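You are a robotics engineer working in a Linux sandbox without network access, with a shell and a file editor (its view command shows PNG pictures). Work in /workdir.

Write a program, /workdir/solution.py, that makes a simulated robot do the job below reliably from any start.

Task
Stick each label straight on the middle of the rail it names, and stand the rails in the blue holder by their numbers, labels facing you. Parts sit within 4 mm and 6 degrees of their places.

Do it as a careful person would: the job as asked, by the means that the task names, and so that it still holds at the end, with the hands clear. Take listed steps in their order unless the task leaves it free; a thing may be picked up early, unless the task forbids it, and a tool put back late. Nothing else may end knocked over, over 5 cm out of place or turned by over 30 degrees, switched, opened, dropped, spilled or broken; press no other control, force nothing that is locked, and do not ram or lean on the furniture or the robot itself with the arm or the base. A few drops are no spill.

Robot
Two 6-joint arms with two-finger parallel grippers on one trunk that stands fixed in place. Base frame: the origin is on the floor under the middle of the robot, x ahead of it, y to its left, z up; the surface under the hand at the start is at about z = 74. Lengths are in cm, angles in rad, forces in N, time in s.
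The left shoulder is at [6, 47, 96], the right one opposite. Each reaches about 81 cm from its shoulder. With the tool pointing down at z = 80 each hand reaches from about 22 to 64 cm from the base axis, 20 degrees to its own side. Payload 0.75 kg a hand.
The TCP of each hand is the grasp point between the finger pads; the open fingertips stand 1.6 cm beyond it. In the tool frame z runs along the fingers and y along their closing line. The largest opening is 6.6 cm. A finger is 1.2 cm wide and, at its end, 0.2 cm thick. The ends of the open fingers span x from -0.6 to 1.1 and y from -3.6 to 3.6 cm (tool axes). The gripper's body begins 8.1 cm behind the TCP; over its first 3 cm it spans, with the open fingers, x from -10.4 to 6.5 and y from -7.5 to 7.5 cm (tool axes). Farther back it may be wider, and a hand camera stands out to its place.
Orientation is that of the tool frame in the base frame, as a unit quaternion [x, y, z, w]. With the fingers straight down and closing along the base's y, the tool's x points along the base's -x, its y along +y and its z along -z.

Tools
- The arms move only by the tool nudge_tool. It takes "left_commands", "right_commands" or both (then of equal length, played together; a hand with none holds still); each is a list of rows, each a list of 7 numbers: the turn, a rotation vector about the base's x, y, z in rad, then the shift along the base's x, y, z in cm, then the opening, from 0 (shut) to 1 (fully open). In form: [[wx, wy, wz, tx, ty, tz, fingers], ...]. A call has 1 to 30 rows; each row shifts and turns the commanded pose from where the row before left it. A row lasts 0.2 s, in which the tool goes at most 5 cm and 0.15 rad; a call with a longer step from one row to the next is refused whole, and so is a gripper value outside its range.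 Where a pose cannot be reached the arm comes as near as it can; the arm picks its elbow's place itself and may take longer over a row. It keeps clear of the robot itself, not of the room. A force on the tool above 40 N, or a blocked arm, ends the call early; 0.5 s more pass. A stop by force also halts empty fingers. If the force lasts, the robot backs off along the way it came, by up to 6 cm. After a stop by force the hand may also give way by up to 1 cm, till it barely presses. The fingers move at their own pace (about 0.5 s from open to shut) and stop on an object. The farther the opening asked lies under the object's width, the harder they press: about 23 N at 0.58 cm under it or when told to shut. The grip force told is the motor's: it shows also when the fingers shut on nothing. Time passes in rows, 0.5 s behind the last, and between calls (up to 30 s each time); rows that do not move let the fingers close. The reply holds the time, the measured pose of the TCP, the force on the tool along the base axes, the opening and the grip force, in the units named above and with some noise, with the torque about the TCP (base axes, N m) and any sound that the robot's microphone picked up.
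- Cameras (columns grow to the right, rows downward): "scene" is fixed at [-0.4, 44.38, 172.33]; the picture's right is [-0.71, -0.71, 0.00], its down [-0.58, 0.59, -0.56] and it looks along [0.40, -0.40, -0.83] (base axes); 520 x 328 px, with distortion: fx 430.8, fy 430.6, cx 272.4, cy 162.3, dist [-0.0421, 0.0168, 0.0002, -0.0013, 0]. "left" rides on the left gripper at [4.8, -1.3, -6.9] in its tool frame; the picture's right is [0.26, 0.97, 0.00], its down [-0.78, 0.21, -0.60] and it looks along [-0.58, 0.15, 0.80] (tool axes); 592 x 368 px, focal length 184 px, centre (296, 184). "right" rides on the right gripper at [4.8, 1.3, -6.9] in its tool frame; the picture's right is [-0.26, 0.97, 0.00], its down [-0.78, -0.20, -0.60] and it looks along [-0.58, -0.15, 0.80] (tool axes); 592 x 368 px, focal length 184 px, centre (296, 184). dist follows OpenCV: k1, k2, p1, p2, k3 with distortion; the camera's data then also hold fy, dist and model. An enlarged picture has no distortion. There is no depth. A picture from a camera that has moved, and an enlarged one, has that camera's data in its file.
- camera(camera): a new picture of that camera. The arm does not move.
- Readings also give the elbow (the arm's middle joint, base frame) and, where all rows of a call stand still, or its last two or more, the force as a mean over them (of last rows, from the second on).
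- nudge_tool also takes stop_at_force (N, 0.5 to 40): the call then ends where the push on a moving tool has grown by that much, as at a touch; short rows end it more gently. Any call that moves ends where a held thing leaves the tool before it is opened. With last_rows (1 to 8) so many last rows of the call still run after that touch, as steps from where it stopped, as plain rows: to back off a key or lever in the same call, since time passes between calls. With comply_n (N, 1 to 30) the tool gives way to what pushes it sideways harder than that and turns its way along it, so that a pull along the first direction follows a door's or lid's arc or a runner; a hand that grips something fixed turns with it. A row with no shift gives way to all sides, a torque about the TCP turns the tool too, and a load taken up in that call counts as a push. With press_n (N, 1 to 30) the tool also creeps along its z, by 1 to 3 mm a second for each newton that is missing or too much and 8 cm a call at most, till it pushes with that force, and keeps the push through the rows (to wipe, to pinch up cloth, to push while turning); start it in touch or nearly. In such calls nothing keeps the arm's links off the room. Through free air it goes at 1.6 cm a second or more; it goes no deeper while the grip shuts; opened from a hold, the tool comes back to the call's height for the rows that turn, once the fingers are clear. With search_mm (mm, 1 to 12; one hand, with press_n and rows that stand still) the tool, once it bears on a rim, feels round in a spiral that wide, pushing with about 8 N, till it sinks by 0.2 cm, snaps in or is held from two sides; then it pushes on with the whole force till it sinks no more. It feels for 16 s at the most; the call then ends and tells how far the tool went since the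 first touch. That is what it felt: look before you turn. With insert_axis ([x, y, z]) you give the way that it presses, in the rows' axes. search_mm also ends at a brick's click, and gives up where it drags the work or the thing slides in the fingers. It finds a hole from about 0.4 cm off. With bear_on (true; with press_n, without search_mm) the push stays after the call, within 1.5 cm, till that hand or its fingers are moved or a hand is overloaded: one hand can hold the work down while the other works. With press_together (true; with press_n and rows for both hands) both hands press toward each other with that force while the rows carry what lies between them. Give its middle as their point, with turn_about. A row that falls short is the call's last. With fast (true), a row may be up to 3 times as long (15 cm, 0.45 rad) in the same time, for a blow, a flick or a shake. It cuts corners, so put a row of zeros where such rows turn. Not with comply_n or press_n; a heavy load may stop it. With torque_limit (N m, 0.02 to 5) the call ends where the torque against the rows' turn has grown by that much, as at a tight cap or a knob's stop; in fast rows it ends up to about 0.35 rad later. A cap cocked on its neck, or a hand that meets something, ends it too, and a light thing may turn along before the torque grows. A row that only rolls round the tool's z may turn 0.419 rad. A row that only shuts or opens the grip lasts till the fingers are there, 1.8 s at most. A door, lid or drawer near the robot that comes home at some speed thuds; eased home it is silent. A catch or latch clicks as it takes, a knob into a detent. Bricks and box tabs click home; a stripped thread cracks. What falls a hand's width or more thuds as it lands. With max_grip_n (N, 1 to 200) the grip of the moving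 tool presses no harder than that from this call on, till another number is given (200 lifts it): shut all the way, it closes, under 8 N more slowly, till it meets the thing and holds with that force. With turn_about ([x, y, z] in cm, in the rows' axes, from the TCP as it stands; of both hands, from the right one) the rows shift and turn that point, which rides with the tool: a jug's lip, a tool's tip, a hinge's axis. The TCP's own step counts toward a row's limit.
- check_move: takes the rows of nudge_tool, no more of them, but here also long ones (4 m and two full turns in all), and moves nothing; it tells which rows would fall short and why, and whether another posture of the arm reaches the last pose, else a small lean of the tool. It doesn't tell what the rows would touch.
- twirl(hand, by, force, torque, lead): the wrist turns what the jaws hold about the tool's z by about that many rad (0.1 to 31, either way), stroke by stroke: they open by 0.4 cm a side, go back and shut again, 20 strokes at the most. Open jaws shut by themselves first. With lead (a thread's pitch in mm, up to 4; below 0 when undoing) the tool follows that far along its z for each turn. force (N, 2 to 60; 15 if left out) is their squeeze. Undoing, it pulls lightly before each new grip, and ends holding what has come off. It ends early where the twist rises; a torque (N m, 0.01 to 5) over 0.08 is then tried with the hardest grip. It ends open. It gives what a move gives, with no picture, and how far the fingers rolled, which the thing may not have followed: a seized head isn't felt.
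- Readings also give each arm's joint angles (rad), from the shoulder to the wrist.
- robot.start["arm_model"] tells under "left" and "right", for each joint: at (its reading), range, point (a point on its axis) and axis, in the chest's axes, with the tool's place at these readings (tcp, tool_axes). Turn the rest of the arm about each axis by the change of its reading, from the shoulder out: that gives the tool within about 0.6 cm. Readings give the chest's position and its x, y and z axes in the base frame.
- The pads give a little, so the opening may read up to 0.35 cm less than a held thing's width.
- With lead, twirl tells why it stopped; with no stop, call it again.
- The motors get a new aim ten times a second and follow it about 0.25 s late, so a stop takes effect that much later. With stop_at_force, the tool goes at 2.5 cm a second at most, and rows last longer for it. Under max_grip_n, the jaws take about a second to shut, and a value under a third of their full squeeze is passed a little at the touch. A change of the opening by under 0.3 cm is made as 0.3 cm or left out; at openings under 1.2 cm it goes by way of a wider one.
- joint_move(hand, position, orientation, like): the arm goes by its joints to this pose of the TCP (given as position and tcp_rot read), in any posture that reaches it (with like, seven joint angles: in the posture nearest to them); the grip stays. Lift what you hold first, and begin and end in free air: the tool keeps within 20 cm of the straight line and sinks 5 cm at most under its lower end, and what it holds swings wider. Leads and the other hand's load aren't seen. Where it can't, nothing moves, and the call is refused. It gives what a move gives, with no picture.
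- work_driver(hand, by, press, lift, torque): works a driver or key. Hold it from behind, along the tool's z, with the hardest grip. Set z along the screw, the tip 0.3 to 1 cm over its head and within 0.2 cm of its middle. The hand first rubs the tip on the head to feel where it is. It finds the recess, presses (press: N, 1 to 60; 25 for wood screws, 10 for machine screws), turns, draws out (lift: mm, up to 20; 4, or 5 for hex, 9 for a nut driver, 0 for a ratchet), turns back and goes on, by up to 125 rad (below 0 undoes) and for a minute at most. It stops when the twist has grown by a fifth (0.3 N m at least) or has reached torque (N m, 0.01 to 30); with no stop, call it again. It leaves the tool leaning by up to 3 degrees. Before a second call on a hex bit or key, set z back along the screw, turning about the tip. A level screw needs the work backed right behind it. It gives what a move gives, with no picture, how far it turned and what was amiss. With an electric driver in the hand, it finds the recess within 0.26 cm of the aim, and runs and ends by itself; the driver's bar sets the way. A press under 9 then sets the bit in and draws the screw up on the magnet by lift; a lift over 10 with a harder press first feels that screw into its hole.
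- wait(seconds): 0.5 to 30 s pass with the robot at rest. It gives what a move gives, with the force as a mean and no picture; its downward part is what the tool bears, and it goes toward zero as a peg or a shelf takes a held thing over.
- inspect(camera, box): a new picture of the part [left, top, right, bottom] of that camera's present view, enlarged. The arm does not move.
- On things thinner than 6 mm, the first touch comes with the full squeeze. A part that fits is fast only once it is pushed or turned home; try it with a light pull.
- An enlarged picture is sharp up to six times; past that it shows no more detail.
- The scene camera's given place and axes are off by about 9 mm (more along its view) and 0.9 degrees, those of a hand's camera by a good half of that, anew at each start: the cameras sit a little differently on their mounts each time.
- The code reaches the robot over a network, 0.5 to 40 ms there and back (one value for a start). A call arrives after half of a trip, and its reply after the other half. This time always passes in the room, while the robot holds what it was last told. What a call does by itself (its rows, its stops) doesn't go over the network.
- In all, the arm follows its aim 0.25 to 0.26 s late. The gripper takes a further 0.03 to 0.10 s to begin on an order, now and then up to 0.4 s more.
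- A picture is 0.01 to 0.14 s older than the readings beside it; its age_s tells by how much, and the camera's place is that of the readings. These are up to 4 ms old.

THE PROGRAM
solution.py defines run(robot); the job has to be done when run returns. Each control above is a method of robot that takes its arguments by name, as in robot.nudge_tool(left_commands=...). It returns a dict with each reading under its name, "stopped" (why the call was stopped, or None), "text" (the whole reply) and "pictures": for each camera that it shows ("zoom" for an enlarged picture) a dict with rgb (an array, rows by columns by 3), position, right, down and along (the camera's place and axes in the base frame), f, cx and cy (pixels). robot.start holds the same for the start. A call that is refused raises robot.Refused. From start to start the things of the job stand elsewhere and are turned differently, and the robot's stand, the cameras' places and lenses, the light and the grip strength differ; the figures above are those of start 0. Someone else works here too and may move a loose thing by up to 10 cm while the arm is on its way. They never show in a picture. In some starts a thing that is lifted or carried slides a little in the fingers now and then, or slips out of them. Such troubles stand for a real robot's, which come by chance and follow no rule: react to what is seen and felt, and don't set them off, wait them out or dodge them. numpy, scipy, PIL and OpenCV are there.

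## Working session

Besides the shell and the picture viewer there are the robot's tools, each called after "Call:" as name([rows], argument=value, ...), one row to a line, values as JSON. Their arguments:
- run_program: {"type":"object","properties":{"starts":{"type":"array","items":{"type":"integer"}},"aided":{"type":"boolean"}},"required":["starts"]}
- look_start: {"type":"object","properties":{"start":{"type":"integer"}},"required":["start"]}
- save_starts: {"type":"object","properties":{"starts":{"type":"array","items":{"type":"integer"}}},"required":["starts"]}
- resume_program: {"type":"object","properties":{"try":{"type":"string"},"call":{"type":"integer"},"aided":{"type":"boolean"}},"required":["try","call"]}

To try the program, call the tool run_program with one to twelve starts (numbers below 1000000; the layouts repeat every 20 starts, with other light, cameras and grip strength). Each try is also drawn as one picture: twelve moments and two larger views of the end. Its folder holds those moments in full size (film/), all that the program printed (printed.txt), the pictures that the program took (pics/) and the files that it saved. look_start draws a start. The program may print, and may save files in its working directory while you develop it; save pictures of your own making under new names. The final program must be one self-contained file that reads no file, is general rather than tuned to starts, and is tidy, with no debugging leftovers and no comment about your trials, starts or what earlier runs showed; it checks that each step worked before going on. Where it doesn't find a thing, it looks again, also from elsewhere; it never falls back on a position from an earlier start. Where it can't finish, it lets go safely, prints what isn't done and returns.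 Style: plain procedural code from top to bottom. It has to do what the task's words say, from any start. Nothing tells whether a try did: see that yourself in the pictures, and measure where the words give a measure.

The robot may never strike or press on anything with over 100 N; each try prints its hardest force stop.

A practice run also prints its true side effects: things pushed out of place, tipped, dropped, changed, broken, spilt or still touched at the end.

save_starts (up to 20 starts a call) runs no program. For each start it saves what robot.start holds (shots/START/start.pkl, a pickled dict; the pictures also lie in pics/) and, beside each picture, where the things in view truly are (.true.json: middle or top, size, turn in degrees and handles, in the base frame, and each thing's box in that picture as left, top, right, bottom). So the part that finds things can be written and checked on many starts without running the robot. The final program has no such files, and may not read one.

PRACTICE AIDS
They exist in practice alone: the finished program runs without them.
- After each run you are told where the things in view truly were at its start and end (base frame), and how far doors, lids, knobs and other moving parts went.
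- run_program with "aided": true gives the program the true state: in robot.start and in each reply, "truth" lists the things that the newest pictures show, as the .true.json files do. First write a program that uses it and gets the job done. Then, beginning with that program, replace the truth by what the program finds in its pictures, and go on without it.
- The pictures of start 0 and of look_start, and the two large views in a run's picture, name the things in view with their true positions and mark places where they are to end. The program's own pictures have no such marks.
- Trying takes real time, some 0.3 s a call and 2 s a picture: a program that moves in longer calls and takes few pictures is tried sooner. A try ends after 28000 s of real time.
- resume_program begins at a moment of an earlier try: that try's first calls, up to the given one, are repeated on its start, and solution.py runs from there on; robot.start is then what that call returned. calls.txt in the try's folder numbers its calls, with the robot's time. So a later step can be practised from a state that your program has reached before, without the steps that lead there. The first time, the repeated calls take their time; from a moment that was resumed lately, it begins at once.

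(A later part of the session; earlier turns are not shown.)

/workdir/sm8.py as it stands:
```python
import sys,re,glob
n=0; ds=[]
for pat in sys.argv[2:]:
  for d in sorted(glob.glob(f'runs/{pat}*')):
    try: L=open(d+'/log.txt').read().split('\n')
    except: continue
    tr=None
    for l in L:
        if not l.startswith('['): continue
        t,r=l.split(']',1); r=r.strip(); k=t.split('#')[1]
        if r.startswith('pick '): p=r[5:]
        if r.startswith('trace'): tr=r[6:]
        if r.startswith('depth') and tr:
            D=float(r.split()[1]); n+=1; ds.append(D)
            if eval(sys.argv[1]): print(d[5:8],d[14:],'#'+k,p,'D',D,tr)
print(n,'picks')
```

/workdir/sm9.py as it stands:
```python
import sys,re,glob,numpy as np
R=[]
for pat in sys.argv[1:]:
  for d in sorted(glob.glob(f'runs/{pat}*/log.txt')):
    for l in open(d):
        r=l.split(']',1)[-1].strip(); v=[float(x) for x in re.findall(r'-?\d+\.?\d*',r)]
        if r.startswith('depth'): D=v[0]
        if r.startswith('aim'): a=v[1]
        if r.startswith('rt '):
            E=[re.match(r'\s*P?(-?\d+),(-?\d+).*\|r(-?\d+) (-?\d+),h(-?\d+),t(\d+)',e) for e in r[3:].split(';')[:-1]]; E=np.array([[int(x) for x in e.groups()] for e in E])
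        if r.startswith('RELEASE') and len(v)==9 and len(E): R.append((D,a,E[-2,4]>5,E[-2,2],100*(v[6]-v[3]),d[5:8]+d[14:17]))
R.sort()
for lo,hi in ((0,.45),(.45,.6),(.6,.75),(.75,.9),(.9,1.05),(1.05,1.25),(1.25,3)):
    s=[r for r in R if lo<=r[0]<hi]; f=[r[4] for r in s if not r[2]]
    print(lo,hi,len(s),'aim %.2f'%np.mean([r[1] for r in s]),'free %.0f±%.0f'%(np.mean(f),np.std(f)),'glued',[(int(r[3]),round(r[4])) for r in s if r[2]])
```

Call:
run_program(starts=[244,245,246,247,248,249,250,251,252,253,256,260], aided=true)

```text
start 244: the program ran to its end; ended at 971 s after 880 calls; force stops 0; side effects: none; picture: runs/173_start244/film.png
truly, at the start (base frame, cm): walnut rail middle [30.3, 8.8, 74.9], turned -97.0 degrees; walnut rail label middle [30.9, -50.4, 81.6], turned -96.0 degrees; white rail middle [34.3, 30.3, 74.9], turned -111.0 degrees; white rail label middle [32.2, -38.5, 81.6], turned -96.0 degrees; oak rail middle [31.5, 18.7, 74.9], turned -83.0 degrees; oak rail label middle [30.2, -56.4, 81.6], turned -96.0 degrees; grey rail middle [25.9, -14.2, 74.9], turned -102.0 degrees; grey rail label middle [31.5, -44.4, 81.6], turned -96.0 degrees; labelling leaflet middle [66.7, -17.1, 87.3], turned -91.0 degrees; part label dispenser middle [35.3, -47.9, 77.7], turned -96.0 degrees
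truly, at the end (base frame, cm): walnut rail middle [42.0, -2.1, 86.8], turned -90.0 degrees; walnut rail label middle [41.1, -2.1, 86.8], turned -90.0 degrees; white rail middle [42.0, -9.5, 85.3], turned -90.0 degrees; white rail label middle [41.0, -9.5, 85.2], turned -90.0 degrees; oak rail middle [42.0, -16.6, 83.8], turned 89.0 degrees; oak rail label middle [41.1, -16.5, 83.8], turned -91.0 degrees; grey rail middle [42.1, -23.7, 82.3], turned -90.0 degrees; grey rail label middle [41.1, -23.8, 82.3], turned -90.0 degrees; part label dispenser middle [35.3, -47.9, 77.7], turned -96.0 degrees

start 245: the program ran to its end; ended at 1062 s after 939 calls; force stops 0; side effects: none; picture: runs/173_start245/film.png
truly, at the start (base frame, cm): walnut rail middle [29.4, 9.4, 74.9], turned -88.0 degrees; walnut rail label middle [29.8, -47.3, 81.6], turned -83.0 degrees; white rail middle [42.6, 31.5, 74.9], turned -116.0 degrees; white rail label middle [28.5, -35.3, 81.6], turned -83.0 degrees; oak rail middle [23.7, 17.0, 74.9], turned -91.0 degrees; oak rail label middle [30.5, -53.2, 81.6], turned -83.0 degrees; grey rail middle [26.9, -15.8, 74.9], turned -60.0 degrees; grey rail label middle [29.1, -41.3, 81.6], turned -83.0 degrees; labelling leaflet middle [65.6, -10.5, 87.3], turned -80.0 degrees; part label dispenser middle [33.6, -43.8, 77.7], turned -83.0 degrees
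truly, at the end (base frame, cm): walnut rail middle [42.0, -2.1, 86.8], turned -90.0 degrees; walnut rail label middle [41.1, -2.1, 86.8], turned -90.0 degrees; white rail middle [42.0, -9.5, 85.3], turned -90.0 degrees; white rail label middle [41.0, -9.6, 84.6], turned -90.0 degrees; oak rail middle [42.0, -16.6, 83.8], turned 90.0 degrees; oak rail label middle [41.1, -16.5, 83.6], turned -90.0 degrees; grey rail middle [42.1, -23.8, 82.3], turned -90.0 degrees; grey rail label middle [41.1, -23.7, 82.1], turned -90.0 degrees; part label dispenser middle [33.5, -43.8, 77.7], turned -83.0 degrees
Not done: the label was not seen true on the middle of the white rail.

start 246: the program ran to its end; ended at 802 s after 703 calls; force stops 0; side effects: none; picture: runs/173_start246/film.png
truly, at the start (base frame, cm): walnut rail middle [36.2, 4.8, 74.9], turned -90.0 degrees; walnut rail label middle [29.6, -52.8, 81.6], turned -85.0 degrees; white rail middle [36.4, 28.5, 74.9], turned -61.0 degrees; white rail label middle [28.5, -40.8, 81.6], turned -85.0 degrees; oak rail middle [37.9, 14.4, 74.9], turned -82.0 degrees; oak rail label middle [30.2, -58.8, 81.6], turned -85.0 degrees; grey rail middle [29.2, -8.7, 74.9], turned -91.0 degrees; grey rail label middle [29.1, -46.8, 81.6], turned -85.0 degrees
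truly, at the end (base frame, cm): walnut rail middle [42.1, -7.3, 86.8], turned -90.0 degrees; walnut rail label middle [41.1, -7.3, 86.7], turned -90.0 degrees; white rail middle [25.8, -12.3, 74.9], turned 0.0 degrees; white rail label middle [30.4, -40.7, 81.5], turned -85.0 degrees; oak rail middle [42.0, -21.7, 83.8], turned 90.0 degrees; oak rail label middle [41.0, -21.6, 83.7], turned -90.0 degrees; grey rail middle [42.0, -28.8, 82.3], turned -90.0 degrees; grey rail label middle [41.0, -28.8, 82.3], turned -90.0 degrees; part label dispenser middle [33.4, -49.4, 77.7], turned -85.0 degrees
Not done: the white rail has no label.
Not done: the white rail is not in the holder.

start 247: the program ran to its end; ended at 933 s after 813 calls; force stops 0; side effects: none; picture: runs/173_start247/film.png
truly, at the start (base frame, cm): walnut rail middle [42.7, -1.4, 74.9], turned -82.0 degrees; walnut rail label middle [47.3, -62.8, 81.6], turned -87.0 degrees; white rail middle [39.6, 23.9, 74.9], turned 5.0 degrees; white rail label middle [46.7, -50.8, 81.6], turned -87.0 degrees; oak rail middle [43.0, 7.5, 74.9], turned -90.0 degrees; oak rail label middle [47.6, -68.8, 81.6], turned -87.0 degrees; grey rail middle [32.5, -22.0, 74.9], turned 27.0 degrees; grey rail label middle [47.0, -56.8, 81.6], turned -87.0 degrees; labelling leaflet middle [76.0, -23.7, 87.3], turned -75.0 degrees
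truly, at the end (base frame, cm): walnut rail middle [51.9, -12.1, 86.8], turned -90.0 degrees; walnut rail label middle [50.9, -12.1, 86.9], turned -90.0 degrees; white rail middle [52.0, -19.5, 85.3], turned 90.0 degrees; white rail label middle [51.0, -19.5, 85.4], turned -90.0 degrees; oak rail middle [52.0, -26.7, 83.8], turned -90.0 degrees; oak rail label middle [51.1, -26.8, 83.9], turned -90.0 degrees; grey rail middle [52.0, -33.7, 82.3], turned 90.0 degrees; grey rail label middle [51.1, -33.8, 82.4], turned -90.0 degrees; part label dispenser middle [51.3, -59.6, 77.7], turned -87.0 degrees

start 248: the program ran to its end; ended at 1007 s after 843 calls; force stops 0; side effects: none; picture: runs/173_start248/film.png
truly, at the start (base frame, cm): walnut rail middle [42.6, 8.3, 74.9], turned -90.0 degrees; walnut rail label middle [37.1, -51.6, 81.6], turned -83.0 degrees; white rail middle [45.6, 32.9, 74.9], turned 18.0 degrees; white rail label middle [35.7, -39.7, 81.6], turned -83.0 degrees; oak rail middle [39.8, 15.8, 74.9], turned -88.0 degrees; oak rail label middle [37.8, -57.6, 81.6], turned -83.0 degrees; grey rail middle [29.9, -17.4, 74.9], turned 168.0 degrees; grey rail label middle [36.4, -45.7, 81.6], turned -83.0 degrees; part label dispenser middle [40.9, -48.2, 77.7], turned -83.0 degrees; labelling leaflet middle [73.3, -12.9, 87.3], turned -92.0 degrees
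truly, at the end (base frame, cm): walnut rail middle [47.0, -2.2, 86.8], turned -90.0 degrees; walnut rail label middle [46.1, -2.2, 86.9], turned -90.0 degrees; white rail middle [47.0, -9.4, 85.3], turned -90.0 degrees; white rail label middle [46.0, -9.5, 85.3], turned -90.0 degrees; oak rail middle [47.0, -16.7, 83.8], turned -90.0 degrees; oak rail label middle [46.1, -16.6, 83.8], turned -90.0 degrees; grey rail middle [47.0, -23.7, 82.3], turned -90.0 degrees; grey rail label middle [46.1, -23.7, 82.3], turned -90.0 degrees; part label dispenser middle [40.8, -48.2, 77.7], turned -84.0 degrees

start 249: the program ran to its end; ended at 1159 s after 938 calls; force stops 0; side effects: none; picture: runs/173_start249/film.png
truly, at the start (base frame, cm): walnut rail middle [35.6, -5.7, 74.9], turned -87.0 degrees; walnut rail label middle [26.9, -59.0, 81.6], turned -107.0 degrees; white rail middle [47.4, 16.5, 74.9], turned 110.0 degrees; white rail label middle [30.4, -47.5, 81.6], turned -107.0 degrees; oak rail middle [31.7, 4.2, 74.9], turned -79.0 degrees; oak rail label middle [25.1, -64.7, 81.6], turned -107.0 degrees; grey rail middle [27.6, -31.6, 74.9], turned -37.0 degrees; grey rail label middle [28.6, -53.3, 81.6], turned -107.0 degrees; labelling leaflet middle [69.0, -22.5, 87.3], turned -94.0 degrees; part label dispenser middle [31.7, -57.3, 77.7], turned -107.0 degrees
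truly, at the end (base frame, cm): walnut rail middle [41.9, -17.2, 86.8], turned -90.0 degrees; walnut rail label middle [41.0, -17.3, 86.8], turned -90.0 degrees; white rail middle [42.0, -24.4, 85.3], turned 90.0 degrees; white rail label middle [41.1, -24.4, 85.3], turned -90.0 degrees; oak rail middle [41.9, -31.7, 83.8], turned -90.0 degrees; oak rail label middle [41.0, -31.7, 83.9], turned -90.0 degrees; grey rail middle [28.1, -27.0, 74.9], turned 180.0 degrees; grey rail label middle [32.1, -40.6, 74.0], turned 139.0 degrees; part label dispenser middle [31.6, -57.3, 77.7], turned -107.0 degrees
Not done: the grey rail has no label.
Not done: the grey rail is not in the holder.

start 250: the program ran to its end; ended at 1098 s after 982 calls; force stops 0; side effects: none; picture: runs/173_start250/film.png
truly, at the start (base frame, cm): walnut rail middle [33.3, 7.4, 74.9], turned -88.0 degrees; walnut rail label middle [29.7, -48.0, 81.6], turned -103.0 degrees; white rail middle [43.6, 34.0, 74.9], turned 35.0 degrees; white rail label middle [32.5, -36.3, 81.6], turned -103.0 degrees; oak rail middle [25.0, 15.9, 74.9], turned -90.0 degrees; oak rail label middle [28.3, -53.9, 81.6], turned -103.0 degrees; grey rail middle [27.4, -16.8, 74.9], turned 104.0 degrees; grey rail label middle [31.1, -42.2, 81.6], turned -103.0 degrees; ribbon box middle [75.0, 29.0, 76.5], turned -100.0 degrees; labelling leaflet middle [63.3, -12.8, 87.3], turned -102.0 degrees
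truly, at the end (base frame, cm): walnut rail middle [42.0, -2.1, 86.8], turned -90.0 degrees; walnut rail label middle [41.1, -2.1, 86.6], turned -90.0 degrees; white rail middle [42.0, -9.5, 85.3], turned 90.0 degrees; white rail label middle [41.1, -9.3, 85.3], turned -90.0 degrees; oak rail middle [41.9, -16.6, 83.8], turned 90.0 degrees; oak rail label middle [41.0, -16.6, 83.9], turned -90.0 degrees; grey rail middle [42.0, -23.9, 82.3], turned 90.0 degrees; grey rail label middle [41.1, -23.8, 82.2], turned -90.0 degrees; part label dispenser middle [34.4, -46.1, 77.7], turned -103.0 degrees

start 251: the program ran to its end; ended at 1031 s after 979 calls; force stops 0; side effects: none; picture: runs/173_start251/film.png
truly, at the start (base frame, cm): walnut rail middle [32.2, -9.0, 74.9], turned -81.0 degrees; walnut rail label middle [31.0, -59.3, 81.6], turned -56.0 degrees; white rail middle [43.7, 18.5, 74.9], turned -44.0 degrees; white rail label middle [24.3, -49.3, 81.6], turned -56.0 degrees; oak rail middle [34.2, 1.4, 74.9], turned -100.0 degrees; oak rail label middle [34.3, -64.3, 81.6], turned -56.0 degrees; grey rail middle [27.2, -31.7, 74.9], turned -27.0 degrees; grey rail label middle [27.7, -54.3, 81.6], turned -56.0 degrees; labelling leaflet middle [69.2, -27.3, 87.3], turned -87.0 degrees; part label dispenser middle [32.8, -54.5, 77.7], turned -56.0 degrees
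truly, at the end (base frame, cm): walnut rail middle [42.0, -17.3, 86.8], turned -90.0 degrees; walnut rail label middle [41.1, -17.3, 86.8], turned -90.0 degrees; white rail middle [42.0, -24.5, 85.3], turned -90.0 degrees; white rail label middle [41.1, -24.6, 85.2], turned -90.0 degrees; oak rail middle [41.9, -31.7, 83.8], turned -90.0 degrees; oak rail label middle [41.0, -31.8, 83.8], turned -90.0 degrees; grey rail middle [42.0, -38.9, 82.3], turned -90.0 degrees; grey rail label middle [41.0, -38.9, 82.4], turned -90.0 degrees; part label dispenser middle [36.3, -52.2, 77.7], turned -67.0 degrees

start 252: the program ran to its end; ended at 1093 s after 938 calls; force stops 1, the hardest at 44 N; side effects: none; picture: runs/173_start252/film.png
truly, at the start (base frame, cm): walnut rail middle [32.8, 8.7, 74.9], turned -90.0 degrees; walnut rail label middle [45.3, -49.6, 81.6], turned -104.0 degrees; white rail middle [32.9, 30.7, 74.9], turned -104.0 degrees; white rail label middle [48.3, -38.0, 81.6], turned -104.0 degrees; oak rail middle [40.4, 16.8, 74.9], turned -93.0 degrees; oak rail label middle [43.8, -55.4, 81.6], turned -104.0 degrees; grey rail middle [26.6, -9.0, 74.9], turned 176.0 degrees; grey rail label middle [46.8, -43.8, 81.6], turned -104.0 degrees; ribbon box middle [80.0, 29.0, 76.5], turned -100.0 degrees
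truly, at the end (base frame, cm): walnut rail middle [47.0, -2.2, 86.8], turned 90.0 degrees; walnut rail label middle [46.1, -2.2, 86.8], turned -90.0 degrees; white rail middle [47.1, -9.4, 85.3], turned 90.0 degrees; white rail label middle [46.2, -9.4, 85.3], turned -90.0 degrees; oak rail middle [47.0, -16.6, 83.8], turned -90.0 degrees; oak rail label middle [46.1, -16.5, 83.6], turned -90.0 degrees; grey rail middle [47.0, -23.8, 82.3], turned 90.0 degrees; grey rail label middle [46.1, -23.4, 80.2], turned 90.0 degrees; part label dispenser middle [49.9, -47.7, 77.7], turned -104.0 degrees
Not done: the label was not seen true on the middle of the grey rail.

start 253: the program ran to its end; ended at 953 s after 834 calls; force stops 0; side effects: none; picture: runs/173_start253/film.png
truly, at the start (base frame, cm): walnut rail middle [45.9, 2.1, 74.9], turned -90.0 degrees; walnut rail label middle [49.4, -55.0, 81.6], turned -70.0 degrees; white rail middle [57.2, 26.4, 74.9], turned -118.0 degrees; white rail label middle [45.3, -43.8, 81.6], turned -70.0 degrees; oak rail middle [34.2, 14.1, 74.9], turned 77.0 degrees; oak rail label middle [51.5, -60.7, 81.6], turned -70.0 degrees; grey rail middle [39.1, -6.4, 74.9], turned -85.0 degrees; grey rail label middle [47.4, -49.4, 81.6], turned -70.0 degrees; labelling leaflet middle [74.7, -9.7, 87.3], turned -85.0 degrees
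truly, at the end (base frame, cm): walnut rail middle [51.9, -7.1, 86.8], turned -90.0 degrees; walnut rail label middle [51.0, -7.1, 86.8], turned -90.0 degrees; white rail middle [52.0, -14.5, 85.3], turned -90.0 degrees; white rail label middle [51.1, -14.5, 85.2], turned -90.0 degrees; oak rail middle [52.0, -21.7, 83.8], turned -90.0 degrees; oak rail label middle [51.1, -21.8, 83.8], turned -90.0 degrees; grey rail middle [52.0, -28.7, 82.3], turned -90.0 degrees; grey rail label middle [51.1, -28.7, 82.3], turned -90.0 degrees; part label dispenser middle [52.2, -50.8, 77.7], turned -70.0 degrees

start 256: the program ran to its end; ended at 936 s after 828 calls; force stops 0; side effects: none; picture: runs/173_start256/film.png
truly, at the start (base frame, cm): walnut rail middle [58.4, 13.7, 74.9], turned -86.0 degrees; walnut rail label middle [34.3, -45.8, 81.6], turned -82.0 degrees; white rail middle [37.7, 34.9, 74.9], turned -89.0 degrees; white rail label middle [32.6, -34.0, 81.6], turned -82.0 degrees; oak rail middle [33.9, 13.0, 74.9], turned -98.0 degrees; oak rail label middle [35.2, -51.8, 81.6], turned -82.0 degrees; grey rail middle [34.7, -19.8, 74.9], turned -96.0 degrees; grey rail label middle [33.5, -39.9, 81.6], turned -82.0 degrees; labelling leaflet middle [67.3, -20.5, 87.3], turned -72.0 degrees; part label dispenser middle [38.0, -42.3, 77.7], turned -82.0 degrees
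truly, at the end (base frame, cm): walnut rail middle [47.0, 2.9, 86.8], turned 90.0 degrees; walnut rail label middle [46.1, 3.0, 86.8], turned -90.0 degrees; white rail middle [47.0, -4.3, 85.3], turned 90.0 degrees; white rail label middle [46.0, -4.3, 85.3], turned -90.0 degrees; oak rail middle [47.0, -11.5, 83.8], turned 90.0 degrees; oak rail label middle [46.1, -11.6, 83.9], turned -90.0 degrees; grey rail middle [47.0, -18.7, 82.3], turned -90.0 degrees; grey rail label middle [46.1, -18.6, 82.3], turned -90.0 degrees; part label dispenser middle [38.0, -42.3, 77.7], turned -82.0 degrees

start 260: the program ran to its end; ended at 1231 s after 1070 calls; force stops 0; side effects: none; picture: runs/173_start260/film.png
truly, at the start (base frame, cm): walnut rail middle [40.4, 14.3, 74.9], turned -93.0 degrees; walnut rail label middle [30.7, -40.0, 81.6], turned -115.0 degrees; white rail middle [49.1, 38.4, 74.9], turned -83.0 degrees; white rail label middle [35.8, -29.1, 81.6], turned -115.0 degrees; oak rail middle [37.3, 25.0, 74.9], turned -81.0 degrees; oak rail label middle [28.2, -45.4, 81.6], turned -115.0 degrees; grey rail middle [33.8, -11.0, 74.9], turned -5.0 degrees; grey rail label middle [33.3, -34.6, 81.6], turned -115.0 degrees; labelling leaflet middle [67.5, -6.6, 87.3], turned -85.0 degrees; part label dispenser middle [35.8, -39.0, 77.7], turned -115.0 degrees
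truly, at the end (base frame, cm): walnut rail middle [42.0, 2.9, 86.8], turned -90.0 degrees; walnut rail label middle [41.1, 2.8, 86.7], turned -90.0 degrees; white rail middle [42.0, -4.3, 85.3], turned -90.0 degrees; white rail label middle [41.1, -4.3, 85.3], turned -90.0 degrees; oak rail middle [42.0, -11.5, 83.8], turned -90.0 degrees; oak rail label middle [41.1, -11.7, 83.7], turned -90.0 degrees; grey rail middle [42.0, -18.8, 82.3], turned 90.0 degrees; grey rail label middle [41.1, -18.7, 82.2], turned -90.0 degrees; part label dispenser middle [35.7, -39.0, 77.7], turned -115.0 degrees
```

```bash
cd /workdir; python3 sm7.py 173_; python3 sm8.py 'D>1.1 or D<0.3' 173_; python3 sm9.py 173_ 2>/dev/null
```

```text
173_244 ND0 cR |#28gr75 a5 peel a4 r2 -2>1 =4,1,-1 * cL |#64oa70 a2 r-11 0>-4 =-7,-5,-0 * cL |#94wh70 a3 peel a2 r-2 -7>-6 =-3,-6,1 * cL |#127wa75 a1 r7 -2>-10 =4,-10,0 cR *
173_245 ND1 cR |#28gr75 a3 r-10 -10>-25 =-8,-25,-0 * cL |#57oa65 a2 peel a2 r-8 -11>-19 =-17,-19,-1 cR * cL |#100wh70 a3 r2 10>-71 H0.3 =6,-70,1 =7,-69,1 =7,-68,1 cR * cL |#147wa75 a3 r19 7>1 =2,1,-2 cR *
173_246 ND2 cR |#28gr75 a2 r-3 23>-1 =-2,-1,-1 * cL |#60oa55 a2 r-1 -2>-10 =-10,-10,0 * cL |#89wh75 #92 <white label stayed on dispenser> #92 <white label doesn't stand out from dispe> cL |#97wa70 a0 r16 -6>-14 =2,-16,-2 * #121 <white label doesn't stand out from dispe>
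173_247 ND0 cR |#28gr65 a2 r5 8>7 =10,7,0 * cL cR |#64oa55 a1 r5 10>9 =12,8,-1 * cL |#94wh70 a3 r-0 8>9 =-3,7,0 * cR |#124wa55 a2 r-6 22>2 =-2,3,3 *
173_248 ND0 |#23gr75 a2 r3 -3>-4 =-7,-5,-1 * cL #50 <left arm is held back> cL |#57oa55 a4 r11 23>4 =-18,3,-2 * cL |#87wh75 a4 r7 5>-1 =11,-1,1 * cL #114 <left arm is held back> cL |#121wa50 a3 r2 20>10 =-2,10,-0 *
173_249 ND2 cR |#28gr75 #40 <grey label is not in fingers> cR |#45oa55 a2 r-23 6>6 =-6,7,-0 cR * cL cR |#86wh65 loose a1 r2 7>-4 =1,-4,1 shove shove #106 <no way to handle white rail where it lie> cR |#111wa70 a2 r8 8>-4 =6,-4,-2 cR * #147 <grey label doesn't stand out from dispen> cR * <left tool> #154 <right arm was stopped with white rail> * #171 <grey label doesn't stand out from dispen>
173_250 ND0 cR |#28gr70 loose a1 r-3 -7>-14 =-4,-13,-0 * cL #54 <oak is not where it was> cL |#59oa75 a2 r5 14>9 =-7,8,-1 * cL |#90wh50 a-1 r-6 -7>-5 =-15,-5,0 cL #107 <fingers met something at white rail> cL * cL |#151wa70 loose a-0 r-19 -9>-19 =-1,-18,3 cR *
173_251 ND0 cR |#28gr55 a-0 r-1 7>9 =-5,9,-0 * cR |#57oa55 loose a2 peel a3 r3 -13>-3 =8,-3,-1 * cL pushed pushed |#103wh75 a3 r-1 14>-9 =8,-9,-1 cL * cR |#144wa55 a3 r5 10>-2 =-1,-2,-1 *
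173_252 ND1 cR #24 <grey is not where it was> cR |#29gr60 a-0 peel a-2 <STOP row 6 (right hand): 44 N (the re [30.3 -9.8 78.2] 6.58 > #54 <grey rail is not where it was> r-37grey [ 0.3 -3.7] [ 0.   -0.01  0.  ] False 0.1 cR * cL #83 <oak rail is not in fingers> cL |#89oa70 a4 r4 -19>-26 =-12,-27,0 * cL |#118wh65 a4 r3 10>0 =2,0,2 * cL |#147wa70 a2 r1 1>-5 =-4,-3,-0 *
173_253 ND0 cR |#28gr55 loose a4 r-15 2>2 =-6,2,-1 * cL |#60oa55 a3 r7 2>-4 =3,-3,1 * cL |#92wh55 loose a-1 r-3 10>-9 =1,-9,0 * cR |#123wa55 loose a2 r1 8>3 =-3,1,-0 *
173_256 ND0 cR |#28gr75 a4 r5 18>1 =-11,1,-1 * cL |#58oa55 a1 r1 15>9 =10,8,-1 * cL |#90wh70 a4 r5 7>1 =-3,0,-0 * cL |#119wa75 a2 r6 9>2 =-10,1,1 * <left tool> #139 <left arm was stopped with walnut rail> *
173_260 ND0 cR <left tool> #25 <right arm was stopped with grey rail> cR |#31gr50 a2 r-6 -5>-6 =-5,-7,1 * <left tool> #47 <right arm was stopped with grey rail> * <left tool> #50 <right arm was stopped with grey rail> cL |#55oa75 a-4 r12 -11>-8 =17,-10,1 cR * shove shove #95 <no way to handle white rail where it lie> cL |#100wa75 a4 r14 -2>-10 =12,-11,1 cL * * cL |#149wh55 loose a0 r7 5>-5 =-3,-5,-1 cR *
173 246 #92 white 75 D -6.33 -6,-80|0,0,0 33,12|1,7,0 82,83|3,14,0 79,88|3,15,0 94,93|4,16,0 69,77|3,13,0 67,84|3,13,0 59,65|19,0,0 60,74|19,0,0 105,84|19,0,0
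173 248 #124 walnut 50 D 0.24 25,-43|0,0,0 53,33|1,8,0 65,53|2,10,0 80,57|2,11,0 69,50|2,10,0 56,36|1,9,0 102,80|2,14,12
173 253 #31 grey 55 D 1.11 21,-84|0,0,0 45,-7|0,6,0 51,27|1,10,0 50,31|1,9,0 63,50|1,11,0 54,35|1,9,0 95,53|-2,15,28
173 253 #63 oak 55 D 1.15 26,-59|0,0,0 45,-4|0,6,0 58,40|1,10,0 65,52|2,11,11 60,46|1,11,11 75,60|3,12,12 131,101|5,15,0
173 256 #61 oak 55 D 0.24 30,-53|0,0,0 72,44|1,10,0 50,33|0,8,0 83,52|3,11,11 67,39|2,9,9 43,27|-0,9,9 121,105|4,15,0
173 260 #58 oak 75 D 0.03 -2,-75|0,0,0 29,22|1,7,0 80,94|4,15,0 83,89|4,15,0 100,95|4,16,0 77,96|4,15,0 60,85|2,13,0 58,69|2,13,0 72,85|4,14,13 119,109|7,16,0
173 260 #152 white 55 D 0.21 31,-76|0,0,0 45,-4|0,5,0 56,28|0,8,0 66,42|1,9,0 54,29|0,7,0 47,32|0,8,11 87,54|-4,18,38
48 picks
0 0.45 14 aim 0.15 free -4±7 glued [(-16, -20)]
0.45 0.6 7 aim 0.19 free -6±5 glued [(-14, -23)]
0.6 0.75 9 aim 0.20 free -11±6 glued [(-16, 2)]
0.75 0.9 10 aim 0.29 free -17±25 glued [(-19, 0), (-13, -10)]
0.9 1.05 1 aim 0.23 free -5±0 glued []
1.05 1.25 4 aim 0.26 free -4±3 glued []
1.25 3 0 aim nan free nan±nan glued []
```

```bash
cd /workdir && cat mk.sh && wc -l src/*.py && cat exp.py && ls runs | tail -15
```

```text
cd /workdir; cat src/[a-z]_*.py src/dev.py exp.py > solution.py; python3 -m py_compile solution.py
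  331 src/a_base.py
  201 src/b_see.py
  302 src/c_things.py
  143 src/d_room.py
   91 src/dev.py
  205 src/e_survey.py
  238 src/f_plan.py
  194 src/g_rails.py
  262 src/h_labels.py
  114 src/i_job.py
 2081 total
job=run
def run(robot):
    try: job(robot)
    except Exception:
        import traceback; t=traceback.format_exc(); open('crash.txt','w').write(t); say('SETBACK CRASH',t.strip().split('\n')[-1]); dump(); raise SystemError('crash') from None
    dump()
170_start234
171_start242
172_start242
173_start244
173_start245
173_start246
173_start247
173_start248
173_start249
173_start250
173_start251
173_start252
173_start253
173_start256
173_start260
```

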